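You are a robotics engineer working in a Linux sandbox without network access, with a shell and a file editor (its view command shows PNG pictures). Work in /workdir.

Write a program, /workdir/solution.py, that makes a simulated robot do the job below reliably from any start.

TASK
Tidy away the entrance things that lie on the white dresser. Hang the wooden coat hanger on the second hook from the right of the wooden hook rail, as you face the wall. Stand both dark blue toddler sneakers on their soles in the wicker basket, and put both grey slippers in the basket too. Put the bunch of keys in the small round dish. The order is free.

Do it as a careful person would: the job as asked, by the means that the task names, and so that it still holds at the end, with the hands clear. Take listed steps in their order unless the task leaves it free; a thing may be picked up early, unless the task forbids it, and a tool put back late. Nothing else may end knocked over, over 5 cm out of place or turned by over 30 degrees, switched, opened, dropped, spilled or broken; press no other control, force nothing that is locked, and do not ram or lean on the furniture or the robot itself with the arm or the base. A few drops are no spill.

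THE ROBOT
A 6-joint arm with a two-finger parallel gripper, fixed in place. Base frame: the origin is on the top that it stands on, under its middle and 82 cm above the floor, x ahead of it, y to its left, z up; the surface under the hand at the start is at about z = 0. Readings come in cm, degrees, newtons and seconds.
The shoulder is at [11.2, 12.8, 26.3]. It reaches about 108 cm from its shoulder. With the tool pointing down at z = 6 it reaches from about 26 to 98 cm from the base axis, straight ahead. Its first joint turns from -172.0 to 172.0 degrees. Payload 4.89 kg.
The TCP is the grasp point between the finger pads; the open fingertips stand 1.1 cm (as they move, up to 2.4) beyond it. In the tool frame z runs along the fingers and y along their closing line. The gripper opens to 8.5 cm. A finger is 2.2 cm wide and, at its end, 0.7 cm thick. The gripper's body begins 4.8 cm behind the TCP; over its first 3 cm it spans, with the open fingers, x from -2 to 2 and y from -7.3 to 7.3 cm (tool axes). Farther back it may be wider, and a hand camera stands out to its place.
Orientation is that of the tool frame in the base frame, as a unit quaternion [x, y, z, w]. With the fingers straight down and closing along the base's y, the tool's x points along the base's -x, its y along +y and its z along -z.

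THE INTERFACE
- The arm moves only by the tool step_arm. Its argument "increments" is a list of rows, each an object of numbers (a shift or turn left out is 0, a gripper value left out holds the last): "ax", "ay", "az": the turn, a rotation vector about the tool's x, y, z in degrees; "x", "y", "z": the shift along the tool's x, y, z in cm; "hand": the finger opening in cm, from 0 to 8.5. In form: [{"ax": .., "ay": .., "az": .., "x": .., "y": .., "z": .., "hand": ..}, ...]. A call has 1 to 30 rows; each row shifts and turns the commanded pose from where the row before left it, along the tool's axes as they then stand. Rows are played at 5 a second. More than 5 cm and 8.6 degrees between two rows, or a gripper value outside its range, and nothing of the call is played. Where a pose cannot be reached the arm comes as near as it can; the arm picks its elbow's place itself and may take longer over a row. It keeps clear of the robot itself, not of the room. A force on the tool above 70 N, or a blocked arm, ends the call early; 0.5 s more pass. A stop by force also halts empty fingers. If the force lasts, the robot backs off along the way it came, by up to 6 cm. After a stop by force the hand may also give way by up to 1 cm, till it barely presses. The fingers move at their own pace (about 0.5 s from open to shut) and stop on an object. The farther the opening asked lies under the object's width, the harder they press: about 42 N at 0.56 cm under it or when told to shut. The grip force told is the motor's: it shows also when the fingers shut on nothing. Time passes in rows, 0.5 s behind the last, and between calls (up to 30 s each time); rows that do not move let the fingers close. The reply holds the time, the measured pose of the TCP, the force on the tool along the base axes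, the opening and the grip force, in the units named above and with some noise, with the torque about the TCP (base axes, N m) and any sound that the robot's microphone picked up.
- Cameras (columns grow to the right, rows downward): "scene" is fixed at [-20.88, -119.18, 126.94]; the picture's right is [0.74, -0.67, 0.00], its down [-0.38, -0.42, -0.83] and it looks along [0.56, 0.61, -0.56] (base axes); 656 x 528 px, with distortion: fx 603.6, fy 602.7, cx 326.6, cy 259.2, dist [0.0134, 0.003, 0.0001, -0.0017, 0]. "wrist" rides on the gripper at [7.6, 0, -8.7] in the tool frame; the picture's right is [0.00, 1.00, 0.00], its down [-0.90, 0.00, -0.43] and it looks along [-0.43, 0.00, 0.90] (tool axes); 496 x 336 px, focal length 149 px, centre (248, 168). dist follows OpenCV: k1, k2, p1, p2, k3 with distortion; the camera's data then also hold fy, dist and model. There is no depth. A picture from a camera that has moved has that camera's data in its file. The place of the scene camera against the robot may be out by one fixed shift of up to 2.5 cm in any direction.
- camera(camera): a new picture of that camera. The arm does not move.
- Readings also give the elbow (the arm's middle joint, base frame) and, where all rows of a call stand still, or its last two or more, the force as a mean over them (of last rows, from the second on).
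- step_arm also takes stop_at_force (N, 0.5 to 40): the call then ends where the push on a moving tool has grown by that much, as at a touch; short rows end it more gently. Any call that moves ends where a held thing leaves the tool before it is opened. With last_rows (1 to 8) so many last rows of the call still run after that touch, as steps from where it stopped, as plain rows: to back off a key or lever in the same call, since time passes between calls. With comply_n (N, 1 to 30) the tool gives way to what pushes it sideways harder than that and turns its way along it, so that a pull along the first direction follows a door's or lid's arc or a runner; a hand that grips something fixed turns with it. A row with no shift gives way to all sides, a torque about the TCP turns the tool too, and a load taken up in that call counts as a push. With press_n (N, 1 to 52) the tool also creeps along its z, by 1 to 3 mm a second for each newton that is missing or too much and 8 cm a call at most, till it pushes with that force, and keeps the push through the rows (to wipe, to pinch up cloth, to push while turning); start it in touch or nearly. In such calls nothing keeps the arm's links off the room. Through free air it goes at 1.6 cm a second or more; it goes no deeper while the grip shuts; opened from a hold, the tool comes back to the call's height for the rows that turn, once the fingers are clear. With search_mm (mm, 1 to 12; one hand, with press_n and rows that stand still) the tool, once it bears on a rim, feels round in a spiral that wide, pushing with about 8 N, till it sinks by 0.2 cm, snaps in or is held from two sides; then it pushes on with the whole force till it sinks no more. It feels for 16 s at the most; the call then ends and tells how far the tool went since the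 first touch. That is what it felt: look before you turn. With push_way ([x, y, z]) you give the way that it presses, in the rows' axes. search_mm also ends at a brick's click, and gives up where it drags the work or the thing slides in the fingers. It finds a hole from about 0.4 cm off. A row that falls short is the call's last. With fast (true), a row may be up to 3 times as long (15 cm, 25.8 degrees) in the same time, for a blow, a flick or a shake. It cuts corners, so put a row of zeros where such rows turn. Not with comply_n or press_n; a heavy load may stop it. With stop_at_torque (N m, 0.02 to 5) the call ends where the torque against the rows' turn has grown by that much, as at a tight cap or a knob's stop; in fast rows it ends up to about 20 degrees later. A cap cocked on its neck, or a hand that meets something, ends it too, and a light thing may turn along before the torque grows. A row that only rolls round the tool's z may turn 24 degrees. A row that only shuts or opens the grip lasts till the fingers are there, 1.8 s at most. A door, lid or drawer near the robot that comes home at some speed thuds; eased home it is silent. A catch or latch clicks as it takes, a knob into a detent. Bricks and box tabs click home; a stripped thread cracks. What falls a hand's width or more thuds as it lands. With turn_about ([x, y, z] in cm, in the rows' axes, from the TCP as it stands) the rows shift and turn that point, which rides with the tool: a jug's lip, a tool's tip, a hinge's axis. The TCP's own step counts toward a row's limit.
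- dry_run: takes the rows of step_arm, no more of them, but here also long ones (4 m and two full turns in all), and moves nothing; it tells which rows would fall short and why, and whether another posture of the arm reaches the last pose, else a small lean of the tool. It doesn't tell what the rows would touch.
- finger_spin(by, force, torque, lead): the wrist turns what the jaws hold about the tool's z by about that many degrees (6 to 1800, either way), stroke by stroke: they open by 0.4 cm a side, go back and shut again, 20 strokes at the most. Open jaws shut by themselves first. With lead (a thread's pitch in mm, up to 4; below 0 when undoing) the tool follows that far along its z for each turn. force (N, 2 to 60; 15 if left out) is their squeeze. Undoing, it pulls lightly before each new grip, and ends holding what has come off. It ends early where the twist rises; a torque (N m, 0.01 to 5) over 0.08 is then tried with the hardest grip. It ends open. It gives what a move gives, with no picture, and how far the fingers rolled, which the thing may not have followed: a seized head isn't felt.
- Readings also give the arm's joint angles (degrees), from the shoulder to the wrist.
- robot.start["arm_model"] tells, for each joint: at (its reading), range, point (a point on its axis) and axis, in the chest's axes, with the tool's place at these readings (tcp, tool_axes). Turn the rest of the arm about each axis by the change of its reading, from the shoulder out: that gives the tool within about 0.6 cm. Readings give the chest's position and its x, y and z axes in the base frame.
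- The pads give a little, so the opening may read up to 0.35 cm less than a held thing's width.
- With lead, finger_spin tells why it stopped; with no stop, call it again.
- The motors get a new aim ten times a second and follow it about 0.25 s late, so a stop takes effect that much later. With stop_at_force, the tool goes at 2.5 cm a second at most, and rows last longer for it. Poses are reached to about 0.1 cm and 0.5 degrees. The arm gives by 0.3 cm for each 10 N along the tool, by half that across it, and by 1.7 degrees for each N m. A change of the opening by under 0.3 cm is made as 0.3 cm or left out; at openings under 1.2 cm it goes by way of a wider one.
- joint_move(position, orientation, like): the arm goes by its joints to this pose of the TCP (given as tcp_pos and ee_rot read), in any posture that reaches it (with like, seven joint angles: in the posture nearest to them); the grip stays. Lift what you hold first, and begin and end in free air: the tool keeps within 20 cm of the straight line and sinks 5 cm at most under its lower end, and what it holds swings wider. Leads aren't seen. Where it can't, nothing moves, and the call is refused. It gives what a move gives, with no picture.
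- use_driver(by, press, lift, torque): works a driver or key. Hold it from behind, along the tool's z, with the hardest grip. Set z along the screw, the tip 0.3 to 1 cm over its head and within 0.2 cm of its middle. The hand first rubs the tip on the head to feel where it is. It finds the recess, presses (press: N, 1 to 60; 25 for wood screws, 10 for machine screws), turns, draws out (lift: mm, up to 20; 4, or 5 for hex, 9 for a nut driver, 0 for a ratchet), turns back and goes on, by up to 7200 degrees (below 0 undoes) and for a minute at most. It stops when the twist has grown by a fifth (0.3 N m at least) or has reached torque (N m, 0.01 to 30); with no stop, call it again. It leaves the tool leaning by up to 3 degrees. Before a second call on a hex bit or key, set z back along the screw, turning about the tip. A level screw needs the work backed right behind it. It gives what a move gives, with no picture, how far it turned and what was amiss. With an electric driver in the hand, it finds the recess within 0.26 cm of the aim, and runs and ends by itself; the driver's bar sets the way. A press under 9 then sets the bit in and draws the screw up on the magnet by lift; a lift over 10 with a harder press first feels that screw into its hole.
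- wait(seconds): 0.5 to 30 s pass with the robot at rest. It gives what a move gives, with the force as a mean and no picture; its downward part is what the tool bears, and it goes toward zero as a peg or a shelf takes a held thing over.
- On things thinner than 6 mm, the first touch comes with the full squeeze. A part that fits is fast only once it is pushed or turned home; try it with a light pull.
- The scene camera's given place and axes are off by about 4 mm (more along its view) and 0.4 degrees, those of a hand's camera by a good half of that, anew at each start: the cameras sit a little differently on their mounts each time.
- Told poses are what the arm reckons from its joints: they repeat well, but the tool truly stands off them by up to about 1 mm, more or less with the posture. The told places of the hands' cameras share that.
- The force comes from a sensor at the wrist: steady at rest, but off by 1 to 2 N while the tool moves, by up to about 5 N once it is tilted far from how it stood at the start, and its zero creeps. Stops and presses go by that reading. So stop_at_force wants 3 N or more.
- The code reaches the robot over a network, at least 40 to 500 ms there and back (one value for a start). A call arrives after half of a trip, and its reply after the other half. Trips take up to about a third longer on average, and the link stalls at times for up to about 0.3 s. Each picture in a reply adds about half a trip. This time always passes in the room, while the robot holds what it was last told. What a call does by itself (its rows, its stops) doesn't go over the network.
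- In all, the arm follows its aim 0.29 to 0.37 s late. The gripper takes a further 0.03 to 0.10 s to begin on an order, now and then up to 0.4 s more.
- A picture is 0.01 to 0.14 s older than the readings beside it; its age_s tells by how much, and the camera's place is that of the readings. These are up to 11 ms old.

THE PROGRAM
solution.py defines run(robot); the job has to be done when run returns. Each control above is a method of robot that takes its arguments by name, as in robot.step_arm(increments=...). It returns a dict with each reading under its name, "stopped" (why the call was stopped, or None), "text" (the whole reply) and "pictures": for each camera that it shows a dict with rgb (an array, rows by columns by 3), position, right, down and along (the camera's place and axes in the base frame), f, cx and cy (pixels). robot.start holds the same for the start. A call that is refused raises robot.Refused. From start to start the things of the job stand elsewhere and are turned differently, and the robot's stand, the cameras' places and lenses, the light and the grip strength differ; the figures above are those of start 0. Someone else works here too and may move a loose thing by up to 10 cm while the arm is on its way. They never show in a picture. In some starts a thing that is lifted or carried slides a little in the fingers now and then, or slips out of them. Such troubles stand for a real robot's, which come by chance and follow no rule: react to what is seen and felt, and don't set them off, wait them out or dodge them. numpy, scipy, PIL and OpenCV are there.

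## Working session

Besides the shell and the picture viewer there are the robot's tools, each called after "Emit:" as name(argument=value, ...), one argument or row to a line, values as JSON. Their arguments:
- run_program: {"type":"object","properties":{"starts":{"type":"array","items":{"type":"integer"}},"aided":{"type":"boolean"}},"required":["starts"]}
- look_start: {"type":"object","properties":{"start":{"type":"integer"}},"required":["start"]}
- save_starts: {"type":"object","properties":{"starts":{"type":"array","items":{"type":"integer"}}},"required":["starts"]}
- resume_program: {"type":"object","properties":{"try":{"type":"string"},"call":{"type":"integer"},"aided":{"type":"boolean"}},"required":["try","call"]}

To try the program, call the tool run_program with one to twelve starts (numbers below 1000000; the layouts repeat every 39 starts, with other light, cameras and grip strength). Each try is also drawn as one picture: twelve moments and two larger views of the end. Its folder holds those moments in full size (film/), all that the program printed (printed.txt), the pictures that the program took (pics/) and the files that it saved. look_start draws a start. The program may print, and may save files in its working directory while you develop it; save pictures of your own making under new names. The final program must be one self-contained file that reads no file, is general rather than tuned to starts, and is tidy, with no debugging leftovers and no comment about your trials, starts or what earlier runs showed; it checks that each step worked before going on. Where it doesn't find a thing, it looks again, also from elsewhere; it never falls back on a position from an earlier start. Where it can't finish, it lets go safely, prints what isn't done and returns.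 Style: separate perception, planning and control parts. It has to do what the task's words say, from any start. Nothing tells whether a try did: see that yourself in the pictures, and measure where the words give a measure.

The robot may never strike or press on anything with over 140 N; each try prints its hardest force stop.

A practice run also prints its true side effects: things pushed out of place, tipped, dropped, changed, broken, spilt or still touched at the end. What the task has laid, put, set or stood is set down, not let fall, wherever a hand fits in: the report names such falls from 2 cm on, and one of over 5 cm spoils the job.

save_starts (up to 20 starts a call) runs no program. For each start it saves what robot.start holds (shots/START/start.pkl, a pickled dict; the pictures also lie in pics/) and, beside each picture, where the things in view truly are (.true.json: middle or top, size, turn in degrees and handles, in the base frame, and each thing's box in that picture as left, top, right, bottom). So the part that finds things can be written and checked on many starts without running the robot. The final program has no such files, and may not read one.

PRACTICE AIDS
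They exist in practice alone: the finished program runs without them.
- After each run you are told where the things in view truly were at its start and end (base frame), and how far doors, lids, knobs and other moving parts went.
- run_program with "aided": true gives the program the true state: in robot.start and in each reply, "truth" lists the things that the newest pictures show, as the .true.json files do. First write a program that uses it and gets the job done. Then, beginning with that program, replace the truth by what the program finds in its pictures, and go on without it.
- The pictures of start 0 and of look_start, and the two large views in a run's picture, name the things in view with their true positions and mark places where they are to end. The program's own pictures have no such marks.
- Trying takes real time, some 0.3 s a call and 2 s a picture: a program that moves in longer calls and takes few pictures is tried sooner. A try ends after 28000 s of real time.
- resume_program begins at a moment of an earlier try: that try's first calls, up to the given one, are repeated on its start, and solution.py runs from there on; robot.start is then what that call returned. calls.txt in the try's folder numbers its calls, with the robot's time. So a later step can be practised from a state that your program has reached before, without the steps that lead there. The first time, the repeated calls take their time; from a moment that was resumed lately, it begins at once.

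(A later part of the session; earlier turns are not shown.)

```bash
cd /workdir/runs/012_start0; wc -l log.txt; cut -c1-210 log.txt | head -75
```

```text
255 log.txt
[4] search basket 0.70 seen 1.0 at [ 75.6 -11.2   0. ] yaw 136 tilt 0 | err [-0.1  0.8  0. ] -179 ttilt None; 0.35@-18,-42 (0.3s) find_basket_and_rail<tidy
[6] find_rail rail 0.58 seen 1.0 at [84.8  6.9  0. ] yaw -44 tilt 0 | err [0.2 0.1 0. ] 1 ttilt None (0.4s) find_basket_and_rail<tidy
[8] refine rail 0.50 seen 1.0 at [85.1  7.3  0. ] yaw -44 tilt 0 | err [0.5 0.4 0. ] 1 ttilt None (0.2s) find_basket_and_rail<tidy
[20] refine basket 0.63 seen 0.7 at [ 75.4 -12.1   0. ] yaw -44 tilt 0 | err [-0.3 -0.1  0. ] 1 ttilt None (0.1s) follow_basket<survey<tidy
[20] search hanger 0.52 seen 1.0 at [105.3 -33.5   0. ] yaw -44 tilt 0 | err [ 0.1  0.  -0. ] 1 ttilt 0 (1.3s) best_sighting<survey<tidy
[20] search sneaker 0.60 seen 1.0 at [ 34.5 -30.    0. ] yaw -128 tilt 0 | err [ 0.2 -0.4  0. ] -2 ttilt 0; 0.60@49,-16 (0.6s) best_sighting<survey<tidy
[20] search sneaker 0.60 seen 1.0 at [ 34.5 -30.    0. ] yaw -128 tilt 0 | err [ 0.2 -0.4  0. ] -2 ttilt 0; 0.60@49,-16 (0.6s) best_sighting<survey<tidy
[20] search slipper 0.57 seen 1.0 at [ 46.9 -42.1   0. ] yaw -14 tilt 0 | err [ 0.2 -0.4 -0.1] -0 ttilt 0; 0.55@71,-38; 0.35@140,-54; 0.33@12,-17 (0.7s) best_sighting<survey<tidy
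[20] search slipper 0.57 seen 1.0 at [ 46.9 -42.1   0. ] yaw -14 tilt 0 | err [ 0.2 -0.4 -0.1] -0 ttilt 0; 0.55@71,-38; 0.35@140,-54; 0.33@12,-17 (0.6s) best_sighting<survey<tidy
[20] search dish 0.50 seen 1.0 at [ 75.1 -75.5   0. ] yaw -53 tilt 0 | err [ 0.1  0.  -0. ] 0 ttilt None; 0.38@35,-40; 0.35@113,-33; 0.34@79,-85 (0.3s) best_sighting<survey<tidy
[20] search keys 0.63 seen 1.0 at [ 92.6 -46.1   0. ] yaw 154 tilt 0 | err [ 0.1 -0.   0. ] 2 ttilt 0; 0.28@102,-45 (1.7s) best_sighting<survey<tidy
[20] find_clutter 139 (0.0s) survey<tidy
[20] plan_shoe_grasp [ 44.7 -41.5   2.9] q [-61  36 113 149  90 133] tilt 0 open 7.2 slide None (0.0s) reach_for<pick<stow_shoe<attempt
[22] refine slipper 0.62 seen 1.0 at [ 46.6 -41.9   0. ] yaw -16 tilt 0 | err [-0.1 -0.2 -0.1] -2 ttilt 0 (0.0s) best_sighting<follow<reach_for<pick
[22] search slipper 0.61 seen 1.0 at [ 46.6 -41.9   0. ] yaw -16 tilt 0 | err [-0.1 -0.2 -0.1] -2 ttilt 0; 0.22@34,-30 (0.2s) best_sighting<follow<reach_for<pick
[24] refine slipper 0.57 seen 1.0 at [ 46.8 -41.8   0. ] yaw -15 tilt 0 | err [ 0.1 -0.1 -0.1] -1 ttilt 0 (0.0s) still_there<reach_for<pick<stow_shoe
[26] refine slipper 0.37 seen 1.0 at [ 46.8 -41.8   0. ] yaw -14 tilt 0 | err [ 0.1 -0.1 -0.1] -0 ttilt 0 (0.0s) still_there<pick<stow_shoe<attempt
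[29] refine slipper 0.33 seen 0.8 at [ 46.1 -41.   14.3] yaw -12 tilt 5 | err [-0.5  0.9 -1.4] 3 ttilt 2 (0.1s) refine_held<see_load<stow_shoe<attempt
[29] plan_shoe_drop [66.4 -6.6  4.8] q [-22  42  92 115  82 112] tilt 20 open  slide  (0.1s) plan<stow_shoe<attempt<tidy
[31] refine basket 0.61 seen 0.4 at [ 75.6 -12.1   0. ] yaw -46 tilt 0 | err [-0.1 -0.1 -0. ] -1 ttilt None (0.0s) follow_basket<stow_shoe<attempt<tidy
[31] search basket 0.47 seen 0.2 at [75.5 -6.1  0. ] yaw 60 tilt 0 | err [-0.2  5.9 -0. ] 105 ttilt None (0.0s) follow_basket<stow_shoe<attempt<tidy
[31] refine slipper 0.30 seen 0.8 at [66.3 -4.8 16.6] yaw 42 tilt 18 | err [-1.  -0.  -0.2] -2 ttilt 19 (0.1s) refine_held<see_load<stow_shoe<attempt
[31] plan_shoe_drop [66.4 -6.6  4.8] q [-22  42  92 115  82 112] tilt 20 open  slide  (0.1s) plan<stow_shoe<attempt<tidy
[34] STOP stopped in row 14: the force on the tool changed by as much as was asked; the commanded po straight<move<set_down<stow_shoe [66.5 -6.7  4.5] [-0.6  0.1  1.6]
[37] refine slipper 0.46 seen 1.0 at [67.7 -5.1  1.6] yaw 48 tilt 2 | err [0.2 0.2 0.7] 2 ttilt 0 (0.0s) check_shoe<stow_shoe<attempt<tidy
[37] plan_shoe_grasp [ 70.4 -35.5   2.9] q [ -39   51   81  132   90 -155] tilt 0 open 7.2 slide None (0.0s) reach_for<pick<stow_shoe<attempt
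[40] refine slipper 0.59 seen 1.0 at [ 71.1 -37.1   0. ] yaw -67 tilt 0 | err [-0.3 -0.1  0. ] -0 ttilt 0 (0.0s) best_sighting<follow<reach_for<pick
[40] search slipper 0.59 seen 1.0 at [ 71.1 -37.1   0. ] yaw -67 tilt 0 | err [-0.3 -0.1  0. ] -0 ttilt 0; 0.33@51,-27 (0.1s) best_sighting<follow<reach_for<pick
[42] refine slipper 0.55 seen 1.0 at [ 71.2 -37.1   0. ] yaw -69 tilt 0 | err [-0.2 -0.1 -0. ] -2 ttilt 0 (0.0s) still_there<reach_for<pick<stow_shoe
[44] refine slipper 0.37 seen 1.0 at [ 71.3 -37.2   0. ] yaw -67 tilt 0 | err [-0.1 -0.2 -0. ] 0 ttilt 0 (0.0s) still_there<pick<stow_shoe<attempt
[47] refine slipper 0.39 seen 0.7 at [ 71.  -35.7  14.1] yaw -65 tilt 4 | err [-0.6  1.  -1.5] 1 ttilt 2 (0.1s) refine_held<see_load<stow_shoe<attempt
[47] plan_shoe_drop [ 81.5 -20.1   5.9] q [-25  50  85 152  91 112] tilt 17 open  slide  (0.1s) plan<stow_shoe<attempt<tidy
[50] refine basket 0.66 seen 0.6 at [ 75.7 -12.    0. ] yaw -45 tilt 0 | err [-0.  0.  0.] 0 ttilt None (0.0s) follow_basket<stow_shoe<attempt<tidy
[50] refine slipper 0.36 seen 0.8 at [ 83.1 -21.8  16.3] yaw 41 tilt 21 | err [-0.8 -3.2 -1.6] -7 ttilt 14 (0.1s) refine_held<see_load<stow_shoe<attempt
[50] plan_shoe_drop [ 81.8 -20.    5.9] q [-24  50  84 151  91 113] tilt 17 open  slide  (0.1s) plan<stow_shoe<attempt<tidy
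[56] refine slipper 0.44 seen 1.0 at [ 84.1 -19.2   0.7] yaw 45 tilt 5 | err [ 0.3 -0.4 -0.1] -1 ttilt 0 (0.0s) check_shoe<stow_shoe<attempt<tidy
[56] PRINT Trouble: the slipper is not as it should be in the basket.
[59] refine slipper 0.44 seen 1.0 at [ 84.2 -19.3   0.7] yaw 48 tilt 13 | err [-0.1 -0.5 -0.1] 2 ttilt 0 (0.0s) best_sighting<follow<find<attempt
[59] search slipper 0.53 seen 1.0 at [66.8 -5.5  0. ] yaw 48 tilt 0 | err [-0.6 -0.1 -0.9] 2 ttilt 0; 0.49@84,-19 (0.4s) best_sighting<follow<find<attempt
[59] plan_shoe_grasp [ 81.2 -20.    4.6] q [-22  52  88 162  98 108] tilt 24 open 7.8 slide None (0.5s) reach_for<pick<stow_shoe<attempt
[61] refine slipper 0.39 seen 1.0 at [ 83.9 -19.3   0. ] yaw 50 tilt 0 | err [ 0.1 -0.7 -0.8] 4 ttilt 0 (0.0s) best_sighting<follow<reach_for<pick
[61] search slipper 0.46 seen 0.9 at [66.8 -5.5  0. ] yaw 54 tilt 0 | err [-0.6 -0.1 -0.9] 8 ttilt 0; 0.39@84,-19 (0.4s) best_sighting<follow<reach_for<pick
[63] refine slipper 0.46 seen 1.0 at [ 83.5 -19.    0. ] yaw 48 tilt 0 | err [-0.3 -0.4 -0.8] 2 ttilt 0 (0.0s) best_sighting<follow<find<reach_for
[63] search slipper 0.56 seen 1.0 at [66.9 -5.5  0. ] yaw 48 tilt 0 | err [-0.5 -0.1 -0.9] 2 ttilt 0; 0.46@83,-19 (0.4s) best_sighting<follow<find<reach_for
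[63] plan_shoe_grasp [ 81.1 -20.    4.6] q [-22  52  88 163  98 108] tilt 24 open 7.8 slide None (0.5s) reach_for<pick<stow_shoe<attempt
[65] refine slipper 0.39 seen 1.0 at [ 84.  -19.2   0. ] yaw 49 tilt 0 | err [ 0.2 -0.6 -0.8] 3 ttilt 0 (0.0s) best_sighting<follow<reach_for<pick
[65] search slipper 0.45 seen 0.9 at [66.8 -5.5  0. ] yaw 54 tilt 0 | err [-0.6 -0.1 -0.9] 8 ttilt 0; 0.39@84,-19; 0.30@68,-24 (0.4s) best_sighting<follow<reach_for<pick
[67] refine slipper 0.50 seen 1.0 at [ 83.5 -19.2   0. ] yaw 48 tilt 0 | err [-0.3 -0.6 -0.8] 2 ttilt 0 (0.0s) best_sighting<follow<find<reach_for
[67] search slipper 0.55 seen 1.0 at [66.8 -5.4  0. ] yaw 49 tilt 0 | err [-0.6  0.  -0.9] 3 ttilt 0; 0.50@83,-19 (0.4s) best_sighting<follow<find<reach_for
[67] plan_shoe_grasp [ 81.1 -20.2   4.6] q [-22  52  88 163  98 108] tilt 24 open 7.8 slide None (0.6s) reach_for<pick<stow_shoe<attempt
[69] refine slipper 0.41 seen 1.0 at [ 84.  -19.2   0. ] yaw 50 tilt 0 | err [ 0.2 -0.6 -0.8] 4 ttilt 0 (0.0s) best_sighting<follow<reach_for<pick
[69] search slipper 0.46 seen 0.9 at [66.8 -5.5  0. ] yaw 54 tilt 0 | err [-0.6 -0.1 -0.9] 8 ttilt 0; 0.40@84,-19; 0.27@79,-34 (0.4s) best_sighting<follow<reach_for<pick
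[71] refine slipper 0.46 seen 1.0 at [ 83.6 -18.9   0. ] yaw 47 tilt 0 | err [-0.2 -0.3 -0.8] 1 ttilt 0 (0.0s) best_sighting<follow<find<reach_for
[71] search slipper 0.53 seen 1.0 at [66.7 -5.4  0. ] yaw 51 tilt 0 | err [-0.7 -0.  -0.9] 5 ttilt 0; 0.46@84,-19 (0.4s) best_sighting<follow<find<reach_for
[71] plan_shoe_grasp [ 81.2 -19.9   4.6] q [-22  52  88 162  98 109] tilt 24 open 7.8 slide None (0.5s) reach_for<pick<stow_shoe<attempt
[73] refine slipper 0.40 seen 1.0 at [ 84.  -19.2   0. ] yaw 49 tilt 0 | err [ 0.2 -0.6 -0.8] 3 ttilt 0 (0.0s) best_sighting<follow<reach_for<pick
[73] search slipper 0.46 seen 0.9 at [66.8 -5.6  0. ] yaw 53 tilt 0 | err [-0.6 -0.2 -0.9] 7 ttilt 0; 0.40@84,-19; 0.25@80,-35 (0.4s) best_sighting<follow<reach_for<pick
[75] refine slipper 0.49 seen 1.0 at [ 83.7 -18.9   0. ] yaw 47 tilt 0 | err [-0.1 -0.3 -0.8] 1 ttilt 0 (0.0s) best_sighting<follow<find<reach_for
[75] search slipper 0.55 seen 1.0 at [66.9 -5.5  0. ] yaw 47 tilt 0 | err [-0.5 -0.1 -0.9] 1 ttilt 0; 0.49@84,-19 (0.4s) best_sighting<follow<find<reach_for
[75] plan_shoe_grasp [ 81.3 -19.9   4.6] q [-22  52  88 162  98 109] tilt 24 open 7.8 slide None (0.5s) reach_for<pick<stow_shoe<attempt
[77] refine slipper 0.40 seen 1.0 at [ 84.1 -19.2   0. ] yaw 50 tilt 0 | err [ 0.3 -0.6 -0.8] 4 ttilt 0 (0.0s) best_sighting<follow<reach_for<pick
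[77] search slipper 0.46 seen 0.9 at [66.8 -5.6  0. ] yaw 54 tilt 0 | err [-0.6 -0.2 -0.9] 8 ttilt 0; 0.38@84,-19; 0.32@65,-25 (0.4s) best_sighting<follow<reach_for<pick
[79] refine slipper 0.48 seen 1.0 at [ 83.5 -19.1   0. ] yaw 48 tilt 0 | err [-0.3 -0.5 -0.8] 2 ttilt 0 (0.0s) best_sighting<follow<find<reach_for
[79] search slipper 0.53 seen 1.0 at [66.8 -5.5  0. ] yaw 49 tilt 0 | err [-0.6 -0.1 -0.9] 3 ttilt 0; 0.48@83,-19 (0.4s) best_sighting<follow<find<reach_for
[79] PRINT Trouble: the slipper did not stay in place.
[82] refine slipper 0.47 seen 1.0 at [ 83.7 -18.9   0. ] yaw 49 tilt 0 | err [-0.1 -0.3 -0.8] 3 ttilt 0 (0.0s) best_sighting<follow<find<attempt
[82] search slipper 0.56 seen 1.0 at [66.8 -5.5  0. ] yaw 47 tilt 0 | err [-0.6 -0.1 -0.9] 1 ttilt 0; 0.46@84,-19 (0.4s) best_sighting<follow<find<attempt
[82] plan_shoe_grasp [ 81.3 -19.9   4.6] q [-22  52  88 162  98 107] tilt 24 open 7.8 slide None (0.5s) reach_for<pick<stow_shoe<attempt
[84] refine slipper 0.38 seen 1.0 at [ 84.  -19.1   0. ] yaw 50 tilt 0 | err [ 0.2 -0.5 -0.8] 4 ttilt 0 (0.0s) best_sighting<follow<reach_for<pick
[84] search slipper 0.44 seen 0.9 at [66.8 -5.5  0. ] yaw 54 tilt 0 | err [-0.6 -0.1 -0.9] 8 ttilt 0; 0.36@84,-19; 0.19@77,-33 (0.4s) best_sighting<follow<reach_for<pick
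[86] refine slipper 0.47 seen 1.0 at [ 83.5 -19.    0. ] yaw 49 tilt 0 | err [-0.3 -0.4 -0.8] 3 ttilt 0 (0.0s) best_sighting<follow<find<reach_for
[86] search slipper 0.53 seen 1.0 at [66.7 -5.4  0. ] yaw 50 tilt 0 | err [-0.7  0.  -0.9] 4 ttilt 0; 0.47@84,-19 (0.4s) best_sighting<follow<find<reach_for
[86] plan_shoe_grasp [ 81.2 -20.    4.6] q [-23  52  88 163  97 107] tilt 24 open 7.8 slide None (0.5s) reach_for<pick<stow_shoe<attempt
[88] refine slipper 0.41 seen 1.0 at [ 83.9 -19.2   0. ] yaw 51 tilt 0 | err [ 0.1 -0.6 -0.8] 5 ttilt 0 (0.0s) best_sighting<follow<reach_for<pick
[88] search slipper 0.45 seen 0.9 at [66.8 -5.6  0. ] yaw 54 tilt 0 | err [-0.6 -0.2 -0.9] 8 ttilt 0; 0.41@84,-19 (0.4s) best_sighting<follow<reach_for<pick
```

View /workdir/runs/012_start0/film.png

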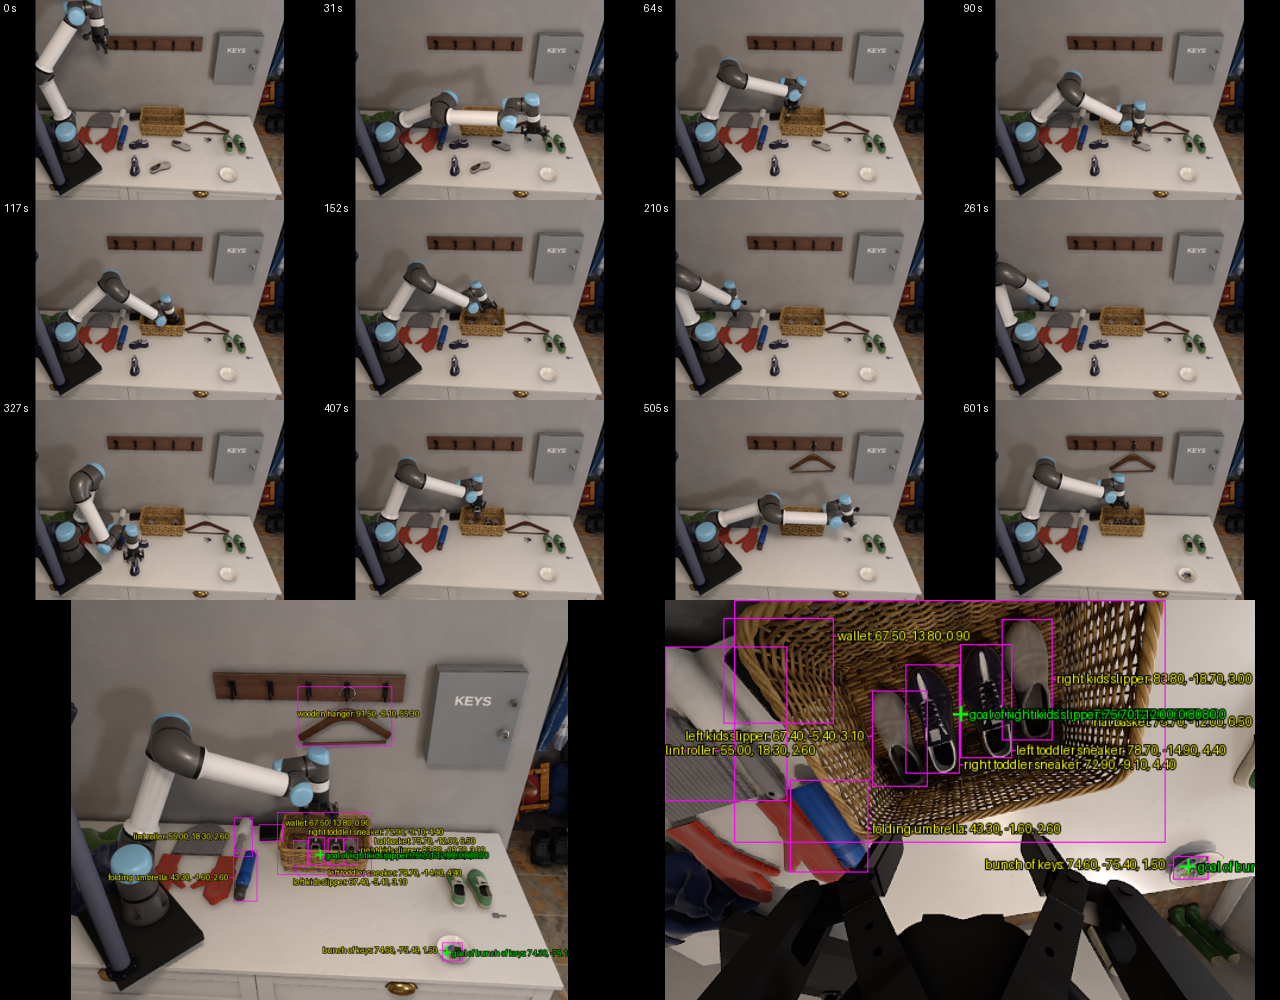

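```bash
cd /workdir/dev && wc -l src/*.py && cat src/00_head.py src/10_geometry.py src/20_things.py
```

```text
   16 src/00_head.py
  187 src/10_geometry.py
  178 src/20_things.py
  417 src/30_perception.py
  440 src/40_planning.py
   91 src/50_control.py
  523 src/60_job.py
 1852 total
"""Tidy the entrance things on the dresser.

The hanger goes on the second hook from the right, the sneakers and slippers
into the basket, the keys into the dish.  The file has these parts: geometry,
the shapes of the things, perception, planning, control, and the job itself.
Lengths are in cm, angles in degrees, places in the robot's base frame.
"""
import itertools
from dataclasses import dataclass, field, replace

import cv2
import numpy as np
from scipy import ndimage
from scipy.spatial.distance import cdist
from scipy.spatial.transform import Rotation


# =============================================================================
# Geometry
# =============================================================================

UP = np.array([0.0, 0.0, 1.0])


def sin(angle):
    return np.sin(np.radians(angle))


def cos(angle):
    return np.cos(np.radians(angle))


def rot_x(angle):
    c, s = cos(angle), sin(angle)
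    return np.array([[1, 0, 0], [0, c, -s], [0, s, c]])


def rot_y(angle):
    c, s = cos(angle), sin(angle)
    return np.array([[c, 0, s], [0, 1, 0], [-s, 0, c]])


def rot_z(angle):
    c, s = cos(angle), sin(angle)
    return np.array([[c, -s, 0], [s, c, 0], [0, 0, 1]])


def heading(angle):
    return np.array([cos(angle), sin(angle), 0.0])


def bearing(vector):
    return float(np.degrees(np.arctan2(vector[1], vector[0])))


def wrap(angle):
    return (angle + 180.0) % 360.0 - 180.0


def unit(vector):
    vector = np.asarray(vector, float)
    return vector / (np.linalg.norm(vector, axis=-1, keepdims=True) + 1e-12)


def apart(a, b):
    """The level distance between two points."""
    return float(np.hypot(a[0] - b[0], a[1] - b[1]))


class Pose:
    """A frame: its origin p and its axes, the columns of R."""

    def __init__(self, p=(0, 0, 0), R=None):
        self.p = np.array(p, float)
        self.R = np.eye(3) if R is None else np.array(R, float)

    @staticmethod
    def flat(x, y, yaw, z=0.0):
        return Pose((x, y, z), rot_z(yaw))

    @property
    def yaw(self):
        return bearing(self.R[:, 0])

    @property
    def tilt(self):
        """How far its z leans from the vertical."""
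        return float(np.degrees(np.arccos(np.clip(self.R[2, 2], -1, 1))))

    def __matmul__(self, other):
        return Pose(self.p + self.R @ other.p, self.R @ other.R)

    def inverse(self):
        return Pose(-self.R.T @ self.p, self.R.T)

    def world(self, points):
        return np.asarray(points, float) @ self.R.T + self.p

    def local(self, points):
        return (np.asarray(points, float) - self.p) @ self.R

    def moved(self, shift):
        return Pose(self.p + shift, self.R)

    def back(self, distance):
        """The frame drawn back along its own z."""
        return self.moved(-distance * self.R[:, 2])

    def turn_to(self, other):
        """The rotation vector, in this frame's axes, that leads to the other's."""
        return Rotation.from_matrix(self.R.T @ other.R).as_rotvec(degrees=True)

    def gap(self, other):
        """Distance and angle to another frame."""
        return (float(np.linalg.norm(other.p - self.p)),
                float(np.linalg.norm(self.turn_to(other))))

    def toward(self, other, share):
        turn = Rotation.from_rotvec(share * self.turn_to(other), degrees=True)
        return Pose(self.p + share * (other.p - self.p), self.R @ turn.as_matrix())


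@dataclass
class Box:
    """A box that spans low..high in a frame."""
    frame: Pose
    low: tuple
    high: tuple

    def distance(self, points):
        local = self.frame.local(points)
        out = np.maximum(np.subtract(self.low, local), local - self.high)
        return np.linalg.norm(np.maximum(out, 0), axis=-1) + np.minimum(out.max(-1), 0)

    def floor(self, cell):
        """A table of points over its bottom face."""
        xs, ys = (np.arange(self.low[axis], self.high[axis], cell) for axis in (0, 1))
        return self.frame.world(np.stack(np.meshgrid(xs, ys, self.low[2]), -1)[:, :, 0])


# ---- The arm and the hand ---------------------------------------------------

SHOULDER = np.array([6.0, 0.0, 26.3])     # on the first joint's axis
UPPER_ARM, FOREARM, SIDE_OFFSET, WRIST_LINK, TOOL_LENGTH = 42.5, 39.2, 13.4, 10.0, 24.2
JOINT_RANGE = np.array([[-168, 168], [-45, 108], [11, 160],
                        [-62, 270], [9, 166], [-173.5, 173.5]], float)
TOOL_DOWN = np.diag([-1.0, 1.0, -1.0])
LENS = np.array([7.6, 0.0, -8.7])         # the wrist camera in the tool frame
FULL_OPENING = 8.5
FINGER_HALF_WIDTH = 1.1


def link_frames(q):
    """Frames of upper arm, forearm, wrist and tool at the joint angles q."""
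    swing = rot_z(q[0])
    upper = Pose(SHOULDER, swing @ rot_y(q[1]))
    fore = upper @ Pose((0, 0, UPPER_ARM), rot_y(q[2]))
    wrist = fore @ Pose((0, SIDE_OFFSET, FOREARM), rot_y(-q[3]))
    tool = wrist @ Pose((WRIST_LINK, 0, 0), rot_x(90 - q[4]) @ TOOL_DOWN @ rot_z(q[5]))
    return upper, fore, wrist, tool.back(-TOOL_LENGTH)


def tool_at(q):
    return link_frames(q)[3]


def joints_for(tool, slack=0.0):
    """The joint angles for a tool pose, elbow up, or None where there are none."""
    centre = tool.back(TOOL_LENGTH).p - SHOULDER
    radius = np.hypot(centre[0], centre[1])
    if radius < SIDE_OFFSET + 2:
        return None
    q1 = wrap(bearing(centre) - np.degrees(np.arcsin(SIDE_OFFSET / radius)))
    swing = rot_z(q1)
    along = swing.T @ tool.R[:, 2]
    q5 = np.degrees(np.arccos(np.clip(along[1], -1, 1)))
    pitch = bearing((-along[2], -along[0]))
    x, _, z = swing.T @ centre - WRIST_LINK * rot_y(pitch)[:, 0]
    bend = (x * x + z * z - UPPER_ARM ** 2 - FOREARM ** 2) / (2 * UPPER_ARM * FOREARM)
    if abs(bend) > 1:
        return None
    q3 = np.degrees(np.arccos(bend))
    q2 = bearing((z, x)) - bearing((UPPER_ARM + FOREARM * bend, FOREARM * sin(q3)))
    q4 = (q2 + q3 - pitch + 76) % 360 - 76
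    roll = (swing @ rot_y(pitch) @ rot_x(90 - q5) @ TOOL_DOWN).T @ tool.R
    q = np.array([q1, q2, q3, q4, q5, bearing(roll[:, 0])])
    inside = (q >= JOINT_RANGE[:, 0] - slack) & (q <= JOINT_RANGE[:, 1] + slack)
    return q if inside.all() else None


def fingertip(opening):
    """How far the fingertips stand beyond the TCP; they swing forward as they shut."""
    return np.sqrt(5.715 ** 2 - (opening / 2 - 0.65) ** 2) - 3.34


def tool_axes(yaw, pitch=0.0, lean=0.0):
    """Axes of a tool that points down with its camera toward yaw.

    Pitch swings the fingers toward the camera's side, which lifts the camera;
    lean swings them to the left of it.
    """
    return rot_z(yaw) @ rot_x(lean) @ rot_y(-pitch) @ np.diag([1.0, -1.0, -1.0])



# =============================================================================
# The things: each in its own frame, with the origin under its middle
# =============================================================================

@dataclass
class Solid:
    """A convex piece of a thing.  With facing, a patch seen from that side only."""
    colour: str
    corners: np.ndarray
    facing: tuple = None
    weight: float = 1.0
    outlined: bool = True                    # whether its edge stands out


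@dataclass
class Wire:
    """A thin piece of a thing."""
    colour: str
    points: np.ndarray
    radius: float
    weight: float = 1.0
    outlined = True
    facing = None


@dataclass(eq=False)
class Kind:
    """A kind of thing: its pieces for perception and its bulk for planning."""
    name: str
    pieces: list                             # later ones cover earlier ones
    balls: np.ndarray = None                 # rows of x, y, z, radius
    rests: tuple = (Pose(),)                 # the ways in which it can lie
    cell: float = 0.8                        # how finely it has to be searched for
    period: float = 360.0                    # the turn after which it looks the same
    convincing: float = 0.45                 # the score from which on a sighting counts

    @property
    def corners(self):
        return np.vstack([piece.corners for piece in self.pieces
                          if isinstance(piece, Solid) and piece.outlined])


def ball_row(start, end, radius, count):
    return np.c_[np.linspace(start, end, count), np.full(count, radius)]


def mirrored(*points):
    """The points and their images on the other side of y = 0."""
    return np.vstack([points, np.multiply(points, (1, -1, 1))])


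def block(xs, ys, zs):
    return np.array(list(itertools.product(xs, ys, zs)), float)


def slab(*outline, thickness=1.4):
    return np.array([[x, y, z] for z in (0, thickness) for x, y in outline], float)


def arc(centre, radius, start=0, end=360, count=25):
    return np.array([np.add(centre, radius * heading(a)) for a in np.linspace(start, end, count)])


def rounded(half_x, half_y, radius, z):
    """The outline of a level rectangle with round corners."""
    return np.vstack([arc((x * (half_x - radius), y * (half_y - radius), z), radius, a, a + 90, 5)
                      for x, y, a in ((1, 1, 0), (-1, 1, 90), (-1, -1, 180), (1, -1, 270))])


def shoe_rests(half_width, height):
    """A shoe on its sole, on either side, and upside down."""
    on_side = [Pose((0, 0, half_width), rot_x(96 * way) @ rot_z(5 * way)) @ Pose((0, 0, -height / 2))
               for way in (1, -1)]
    return Pose(), *on_side, Pose((0, 0, height - 1), rot_x(180) @ rot_y(-15))


SNEAKER = Kind("sneaker", [
    Solid("navy", mirrored((-7.2, 0.5, 0.4), (-6.3, 1.9, 0), (-4.8, 2.1, 0), (-0.5, 2.1, 0),
                           (-7.2, 0.7, 2.9), (-6.0, 1.7, 2.8), (-4.0, 2.0, 3.0), (-0.7, 2.1, 3.4),
                           (-6.6, 0.5, 5.9), (-5.6, 1.3, 5.4), (-2.5, 1.8, 5.4), (-2.3, 0.9, 7.1),
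                           (-0.1, 1.3, 5.2))),
    Solid("navy", mirrored((-1.2, 2.0, 0), (1.5, 2.7, 0), (3.2, 3.2, 0), (5.3, 2.9, 0.2),
                           (6.5, 2.0, 0.2), (7.3, 0.8, 0.4), (7.2, 0.8, 2.1), (6.5, 1.5, 2.5),
                           (4.5, 2.3, 2.5), (2.8, 2.8, 2.2), (4.6, 0.9, 3.3), (2.0, 1.2, 3.8),
                           (-0.8, 2.0, 3.5), (-1.2, 1.1, 5.7))),
    Solid("any", mirrored((-6.6, 0.5, 5.9), (-5.6, 1.3, 5.4), (-2.6, 1.5, 5.4), (-2.3, 0.9, 7.1),
                          (-0.8, 0.9, 5.7)), facing=(0, 0, 1), weight=0)],
    np.vstack([ball_row((-5.2, 0, 2.2), (-1.5, 0, 2.2), 2.2, 3),
               ball_row((-5.0, 0, 4.1), (-1.5, 0, 5.0), 2.0, 3),
               [[1.0, 0, 2.7, 2.7], [3.2, 1.3, 1.9, 1.9], [3.2, -1.3, 1.9, 1.9], [5.6, 0, 1.8, 1.8]]]),
    shoe_rests(2.6, 7.2))

SLIPPER = Kind("slipper", [
    Solid("grey", mirrored((-7.5, 0.7, 0.4), (-6.7, 1.6, 0), (-5.3, 2.1, 0), (-1.1, 1.9, 0),
                           (-7.0, 0.6, 3.4), (-6.5, 1.6, 3.2), (-4.5, 2.1, 3.0), (-1.5, 1.9, 3.5),
                           (-0.3, 0.7, 4.3))),
    Solid("grey", mirrored((-1.0, 1.8, 0), (1.7, 2.6, 0), (3.8, 2.8, 0), (5.8, 2.4, 0.3),
                           (7.1, 1.6, 0.4), (7.7, 0.5, 0.4), (7.4, 0.6, 1.7), (6.4, 1.7, 2.1),
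                           (3.9, 2.5, 2.1), (3.6, 0.8, 2.9), (-0.9, 1.8, 3.6), (-0.3, 0.8, 4.4))),
    Solid("dark", mirrored((-6.6, 0.6, 3.3), (-6.2, 1.2, 3.2), (-4.4, 1.6, 2.9), (-2.0, 1.45, 3.1),
                           (-1.0, 0.9, 4.1), (-0.1, 0.3, 4.4)), facing=(0, 0, 1), weight=2),
    Solid("dark", mirrored((-7.4, 0.6, 0), (-6.7, 1.6, 0), (1.7, 2.5, 0), (3.8, 2.7, 0),
                           (5.8, 2.3, 0), (7.5, 0.6, 0.2)), facing=(0, 0, -1))],
    np.vstack([ball_row((-5.6, 0, 2.0), (0.5, 0, 2.3), 2.05, 4),
               [[3.2, 1.2, 1.6, 1.6], [3.2, -1.2, 1.6, 1.6], [6.0, 0, 1.5, 1.5]]]),
    shoe_rests(2.3, 4.4))

KEY_RING, KEY_RING_RADIUS = np.array([-2.2, 0.0, 0.0]), 1.3
KEY_LENGTH, KEY_FAN, KEYS_HEIGHT = 5.7, (-30, 0, 30), 0.7


def key_bunch(heads):
    """Three keys that fan out from a ring: (colour, angle) of each head, the lowest first."""
    blades = [Wire("metal" if angle else "brass",
                   KEY_RING + np.outer((3.0, KEY_LENGTH), heading(angle)) + 0.35 * UP, 0.38)
              for angle in KEY_FAN]
    heads = [Solid(colour, Pose(KEY_RING, rot_z(angle)).world(
        rounded(1.15, 1.12, 0.4, 0.25 + 0.2 * level) + (1.75, 0, 0)), weight=float(colour != "any"))
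        for level, (colour, angle) in enumerate(heads)]
    ring = Wire("metal", arc(KEY_RING + 0.3 * UP, KEY_RING_RADIUS, 80, 280, 9), 0.1, weight=0.4)
    around = Solid("white", arc((0, 0, 0), 6), weight=0.8, outlined=False)
    balls = np.array([[-2.4, 0, 0.4, 1.1], [-0.7, 1.1, 0.4, 1.2], [-0.7, -1.1, 0.4, 1.2],
                      [2.2, 2.5, 0.4, 0.7], [2.2, -2.5, 0.4, 0.7], [2.9, 0, 0.4, 0.7]])
    return Kind("keys", [around, ring, *blades, *heads], balls, cell=0.4, convincing=0.38)


KEYS = key_bunch([("blue", -30), ("any", 0), ("dark", 30)])
KEYS_OVERTURNED = key_bunch([("dark", -30), ("any", 0), ("blue", 30)])

DISH_RADIUS, DISH_HEIGHT = 5.5, 2.4
DISH_FLOOR_RADIUS, DISH_FLOOR = 3.0, 0.8
DISH = Kind("dish", [
    Solid("smooth", arc((0, 0, DISH_HEIGHT), DISH_RADIUS - 0.5), weight=0.4, outlined=False),
    Wire("line", arc((0, 0, DISH_HEIGHT), DISH_RADIUS, count=37), 0.4)],
    np.vstack([np.c_[arc((0, 0, 1.9), DISH_RADIUS - 0.5, count=31), np.full(31, 0.6)],
               [0, 0, -3, 4]]), cell=0.5, period=1.0)

HANGER_LOOP, HANGER_LOOP_RADIUS = np.array([0.0, 8.7, 0.7]), 2.7      # its wire hook
HANGER_SLOPE, HANGER_THICKNESS = 31.5, 1.4
HANGER_OVERTURNED = Pose((0, 0, HANGER_THICKNESS), rot_y(180))
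HANGER_ARM = slab((2.6, 2.6), (4.6, 1.5), (17.9, -7.3), (16.6, -9.7), (2.6, -1.85))
HANGER = Kind("hanger", [
    Wire("line", np.vstack([[0, 3.2, 0.7], [0, 5.0, 0.7],
                             arc(HANGER_LOOP, HANGER_LOOP_RADIUS, -55, 195, 12)]), 0.25),
    Wire("wood", np.array([[-16.1, -11.05, 0.7], [16.1, -11.05, 0.7]]), 0.48, weight=0.6),
    Solid("wood", HANGER_ARM), Solid("wood", HANGER_ARM * (-1, 1, 1)),
    Solid("wood", slab((0, 3.1), (3, 2.4), (3, -1.85), (-3, -1.85), (-3, 2.4)))],
    np.vstack([ball_row((-16.8, -8.3, 0.7), (-2, 0.8, 0.7), 1.5, 7),
               ball_row((16.8, -8.3, 0.7), (2, 0.8, 0.7), 1.5, 7),
               ball_row((-15.5, -11.1, 0.7), (15.5, -11.1, 0.7), 0.7, 11),
               np.c_[arc(HANGER_LOOP, HANGER_LOOP_RADIUS, -45, 180, 6), np.full(6, 0.4)]]),
    (Pose(), HANGER_OVERTURNED), convincing=0.35)

BASKET_FLOOR, BASKET_HEIGHT, BASKET_FLARE = 0.8, 13.0, 5.0
BASKET_INSIDE = np.array([15.1, 9.6])        # half the size of its floor
BASKET_OUTSIDE = np.array([18.0, 12.0])      # half the size over its rim
BASKET = Kind("basket", [Solid("wicker", np.vstack([
    rounded(*BASKET_OUTSIDE - 1.8, 2.5, 0), rounded(*BASKET_OUTSIDE, 3.5, BASKET_HEIGHT - 0.6)]))],
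    ball_row((-7, 0, 6), (7, 0, 6), 11, 3), cell=1.5, period=180.0, convincing=0.55)

CLUTTER_HEIGHT = 8.0                         # nothing else on the dresser is higher

# The rail's frame lies on the wall, under the rail's middle at the height of the
# dresser's top: x runs to the right and y into the wall.
HOOK_PLACES = 13.93 * np.arange(-2, 3)
HOOK_PRONG = np.array([[0, -8.45, 69.85], [0, -5.7, 66.7], [0, -4.7, 66.05], [0, -3.95, 65.85],
                       [0, -2.1, 66.2]])
HOOK_BELOW = np.array([[0, -6.05, 63.7], [0, -6.0, 62.5], [0, -5.2, 61.5], [0, -4.2, 61.3],
                       [0, -3.4, 61.65], [0, -2.1, 62.7]])
RAIL = Kind("rail", [
    Solid("wood", block((-34.3, 34.3), (-2.2, -0.5), (60.3, 69.75))),
    *[Solid("black", block((x - 0.8, x + 0.8), (-2.2,), (62.15, 66.7))) for x in HOOK_PLACES],
    *[Wire("black", wire + (x, 0, 0), 0.38) for x in HOOK_PLACES
      for wire in (HOOK_PRONG, HOOK_BELOW)]],
    ball_row((-30, -3, 65), (30, -3, 65), 5, 9), convincing=0.38)
RAIL_FROM_BASKET = Pose((-6.9, 19.9, 0))     # where to begin looking for it
```

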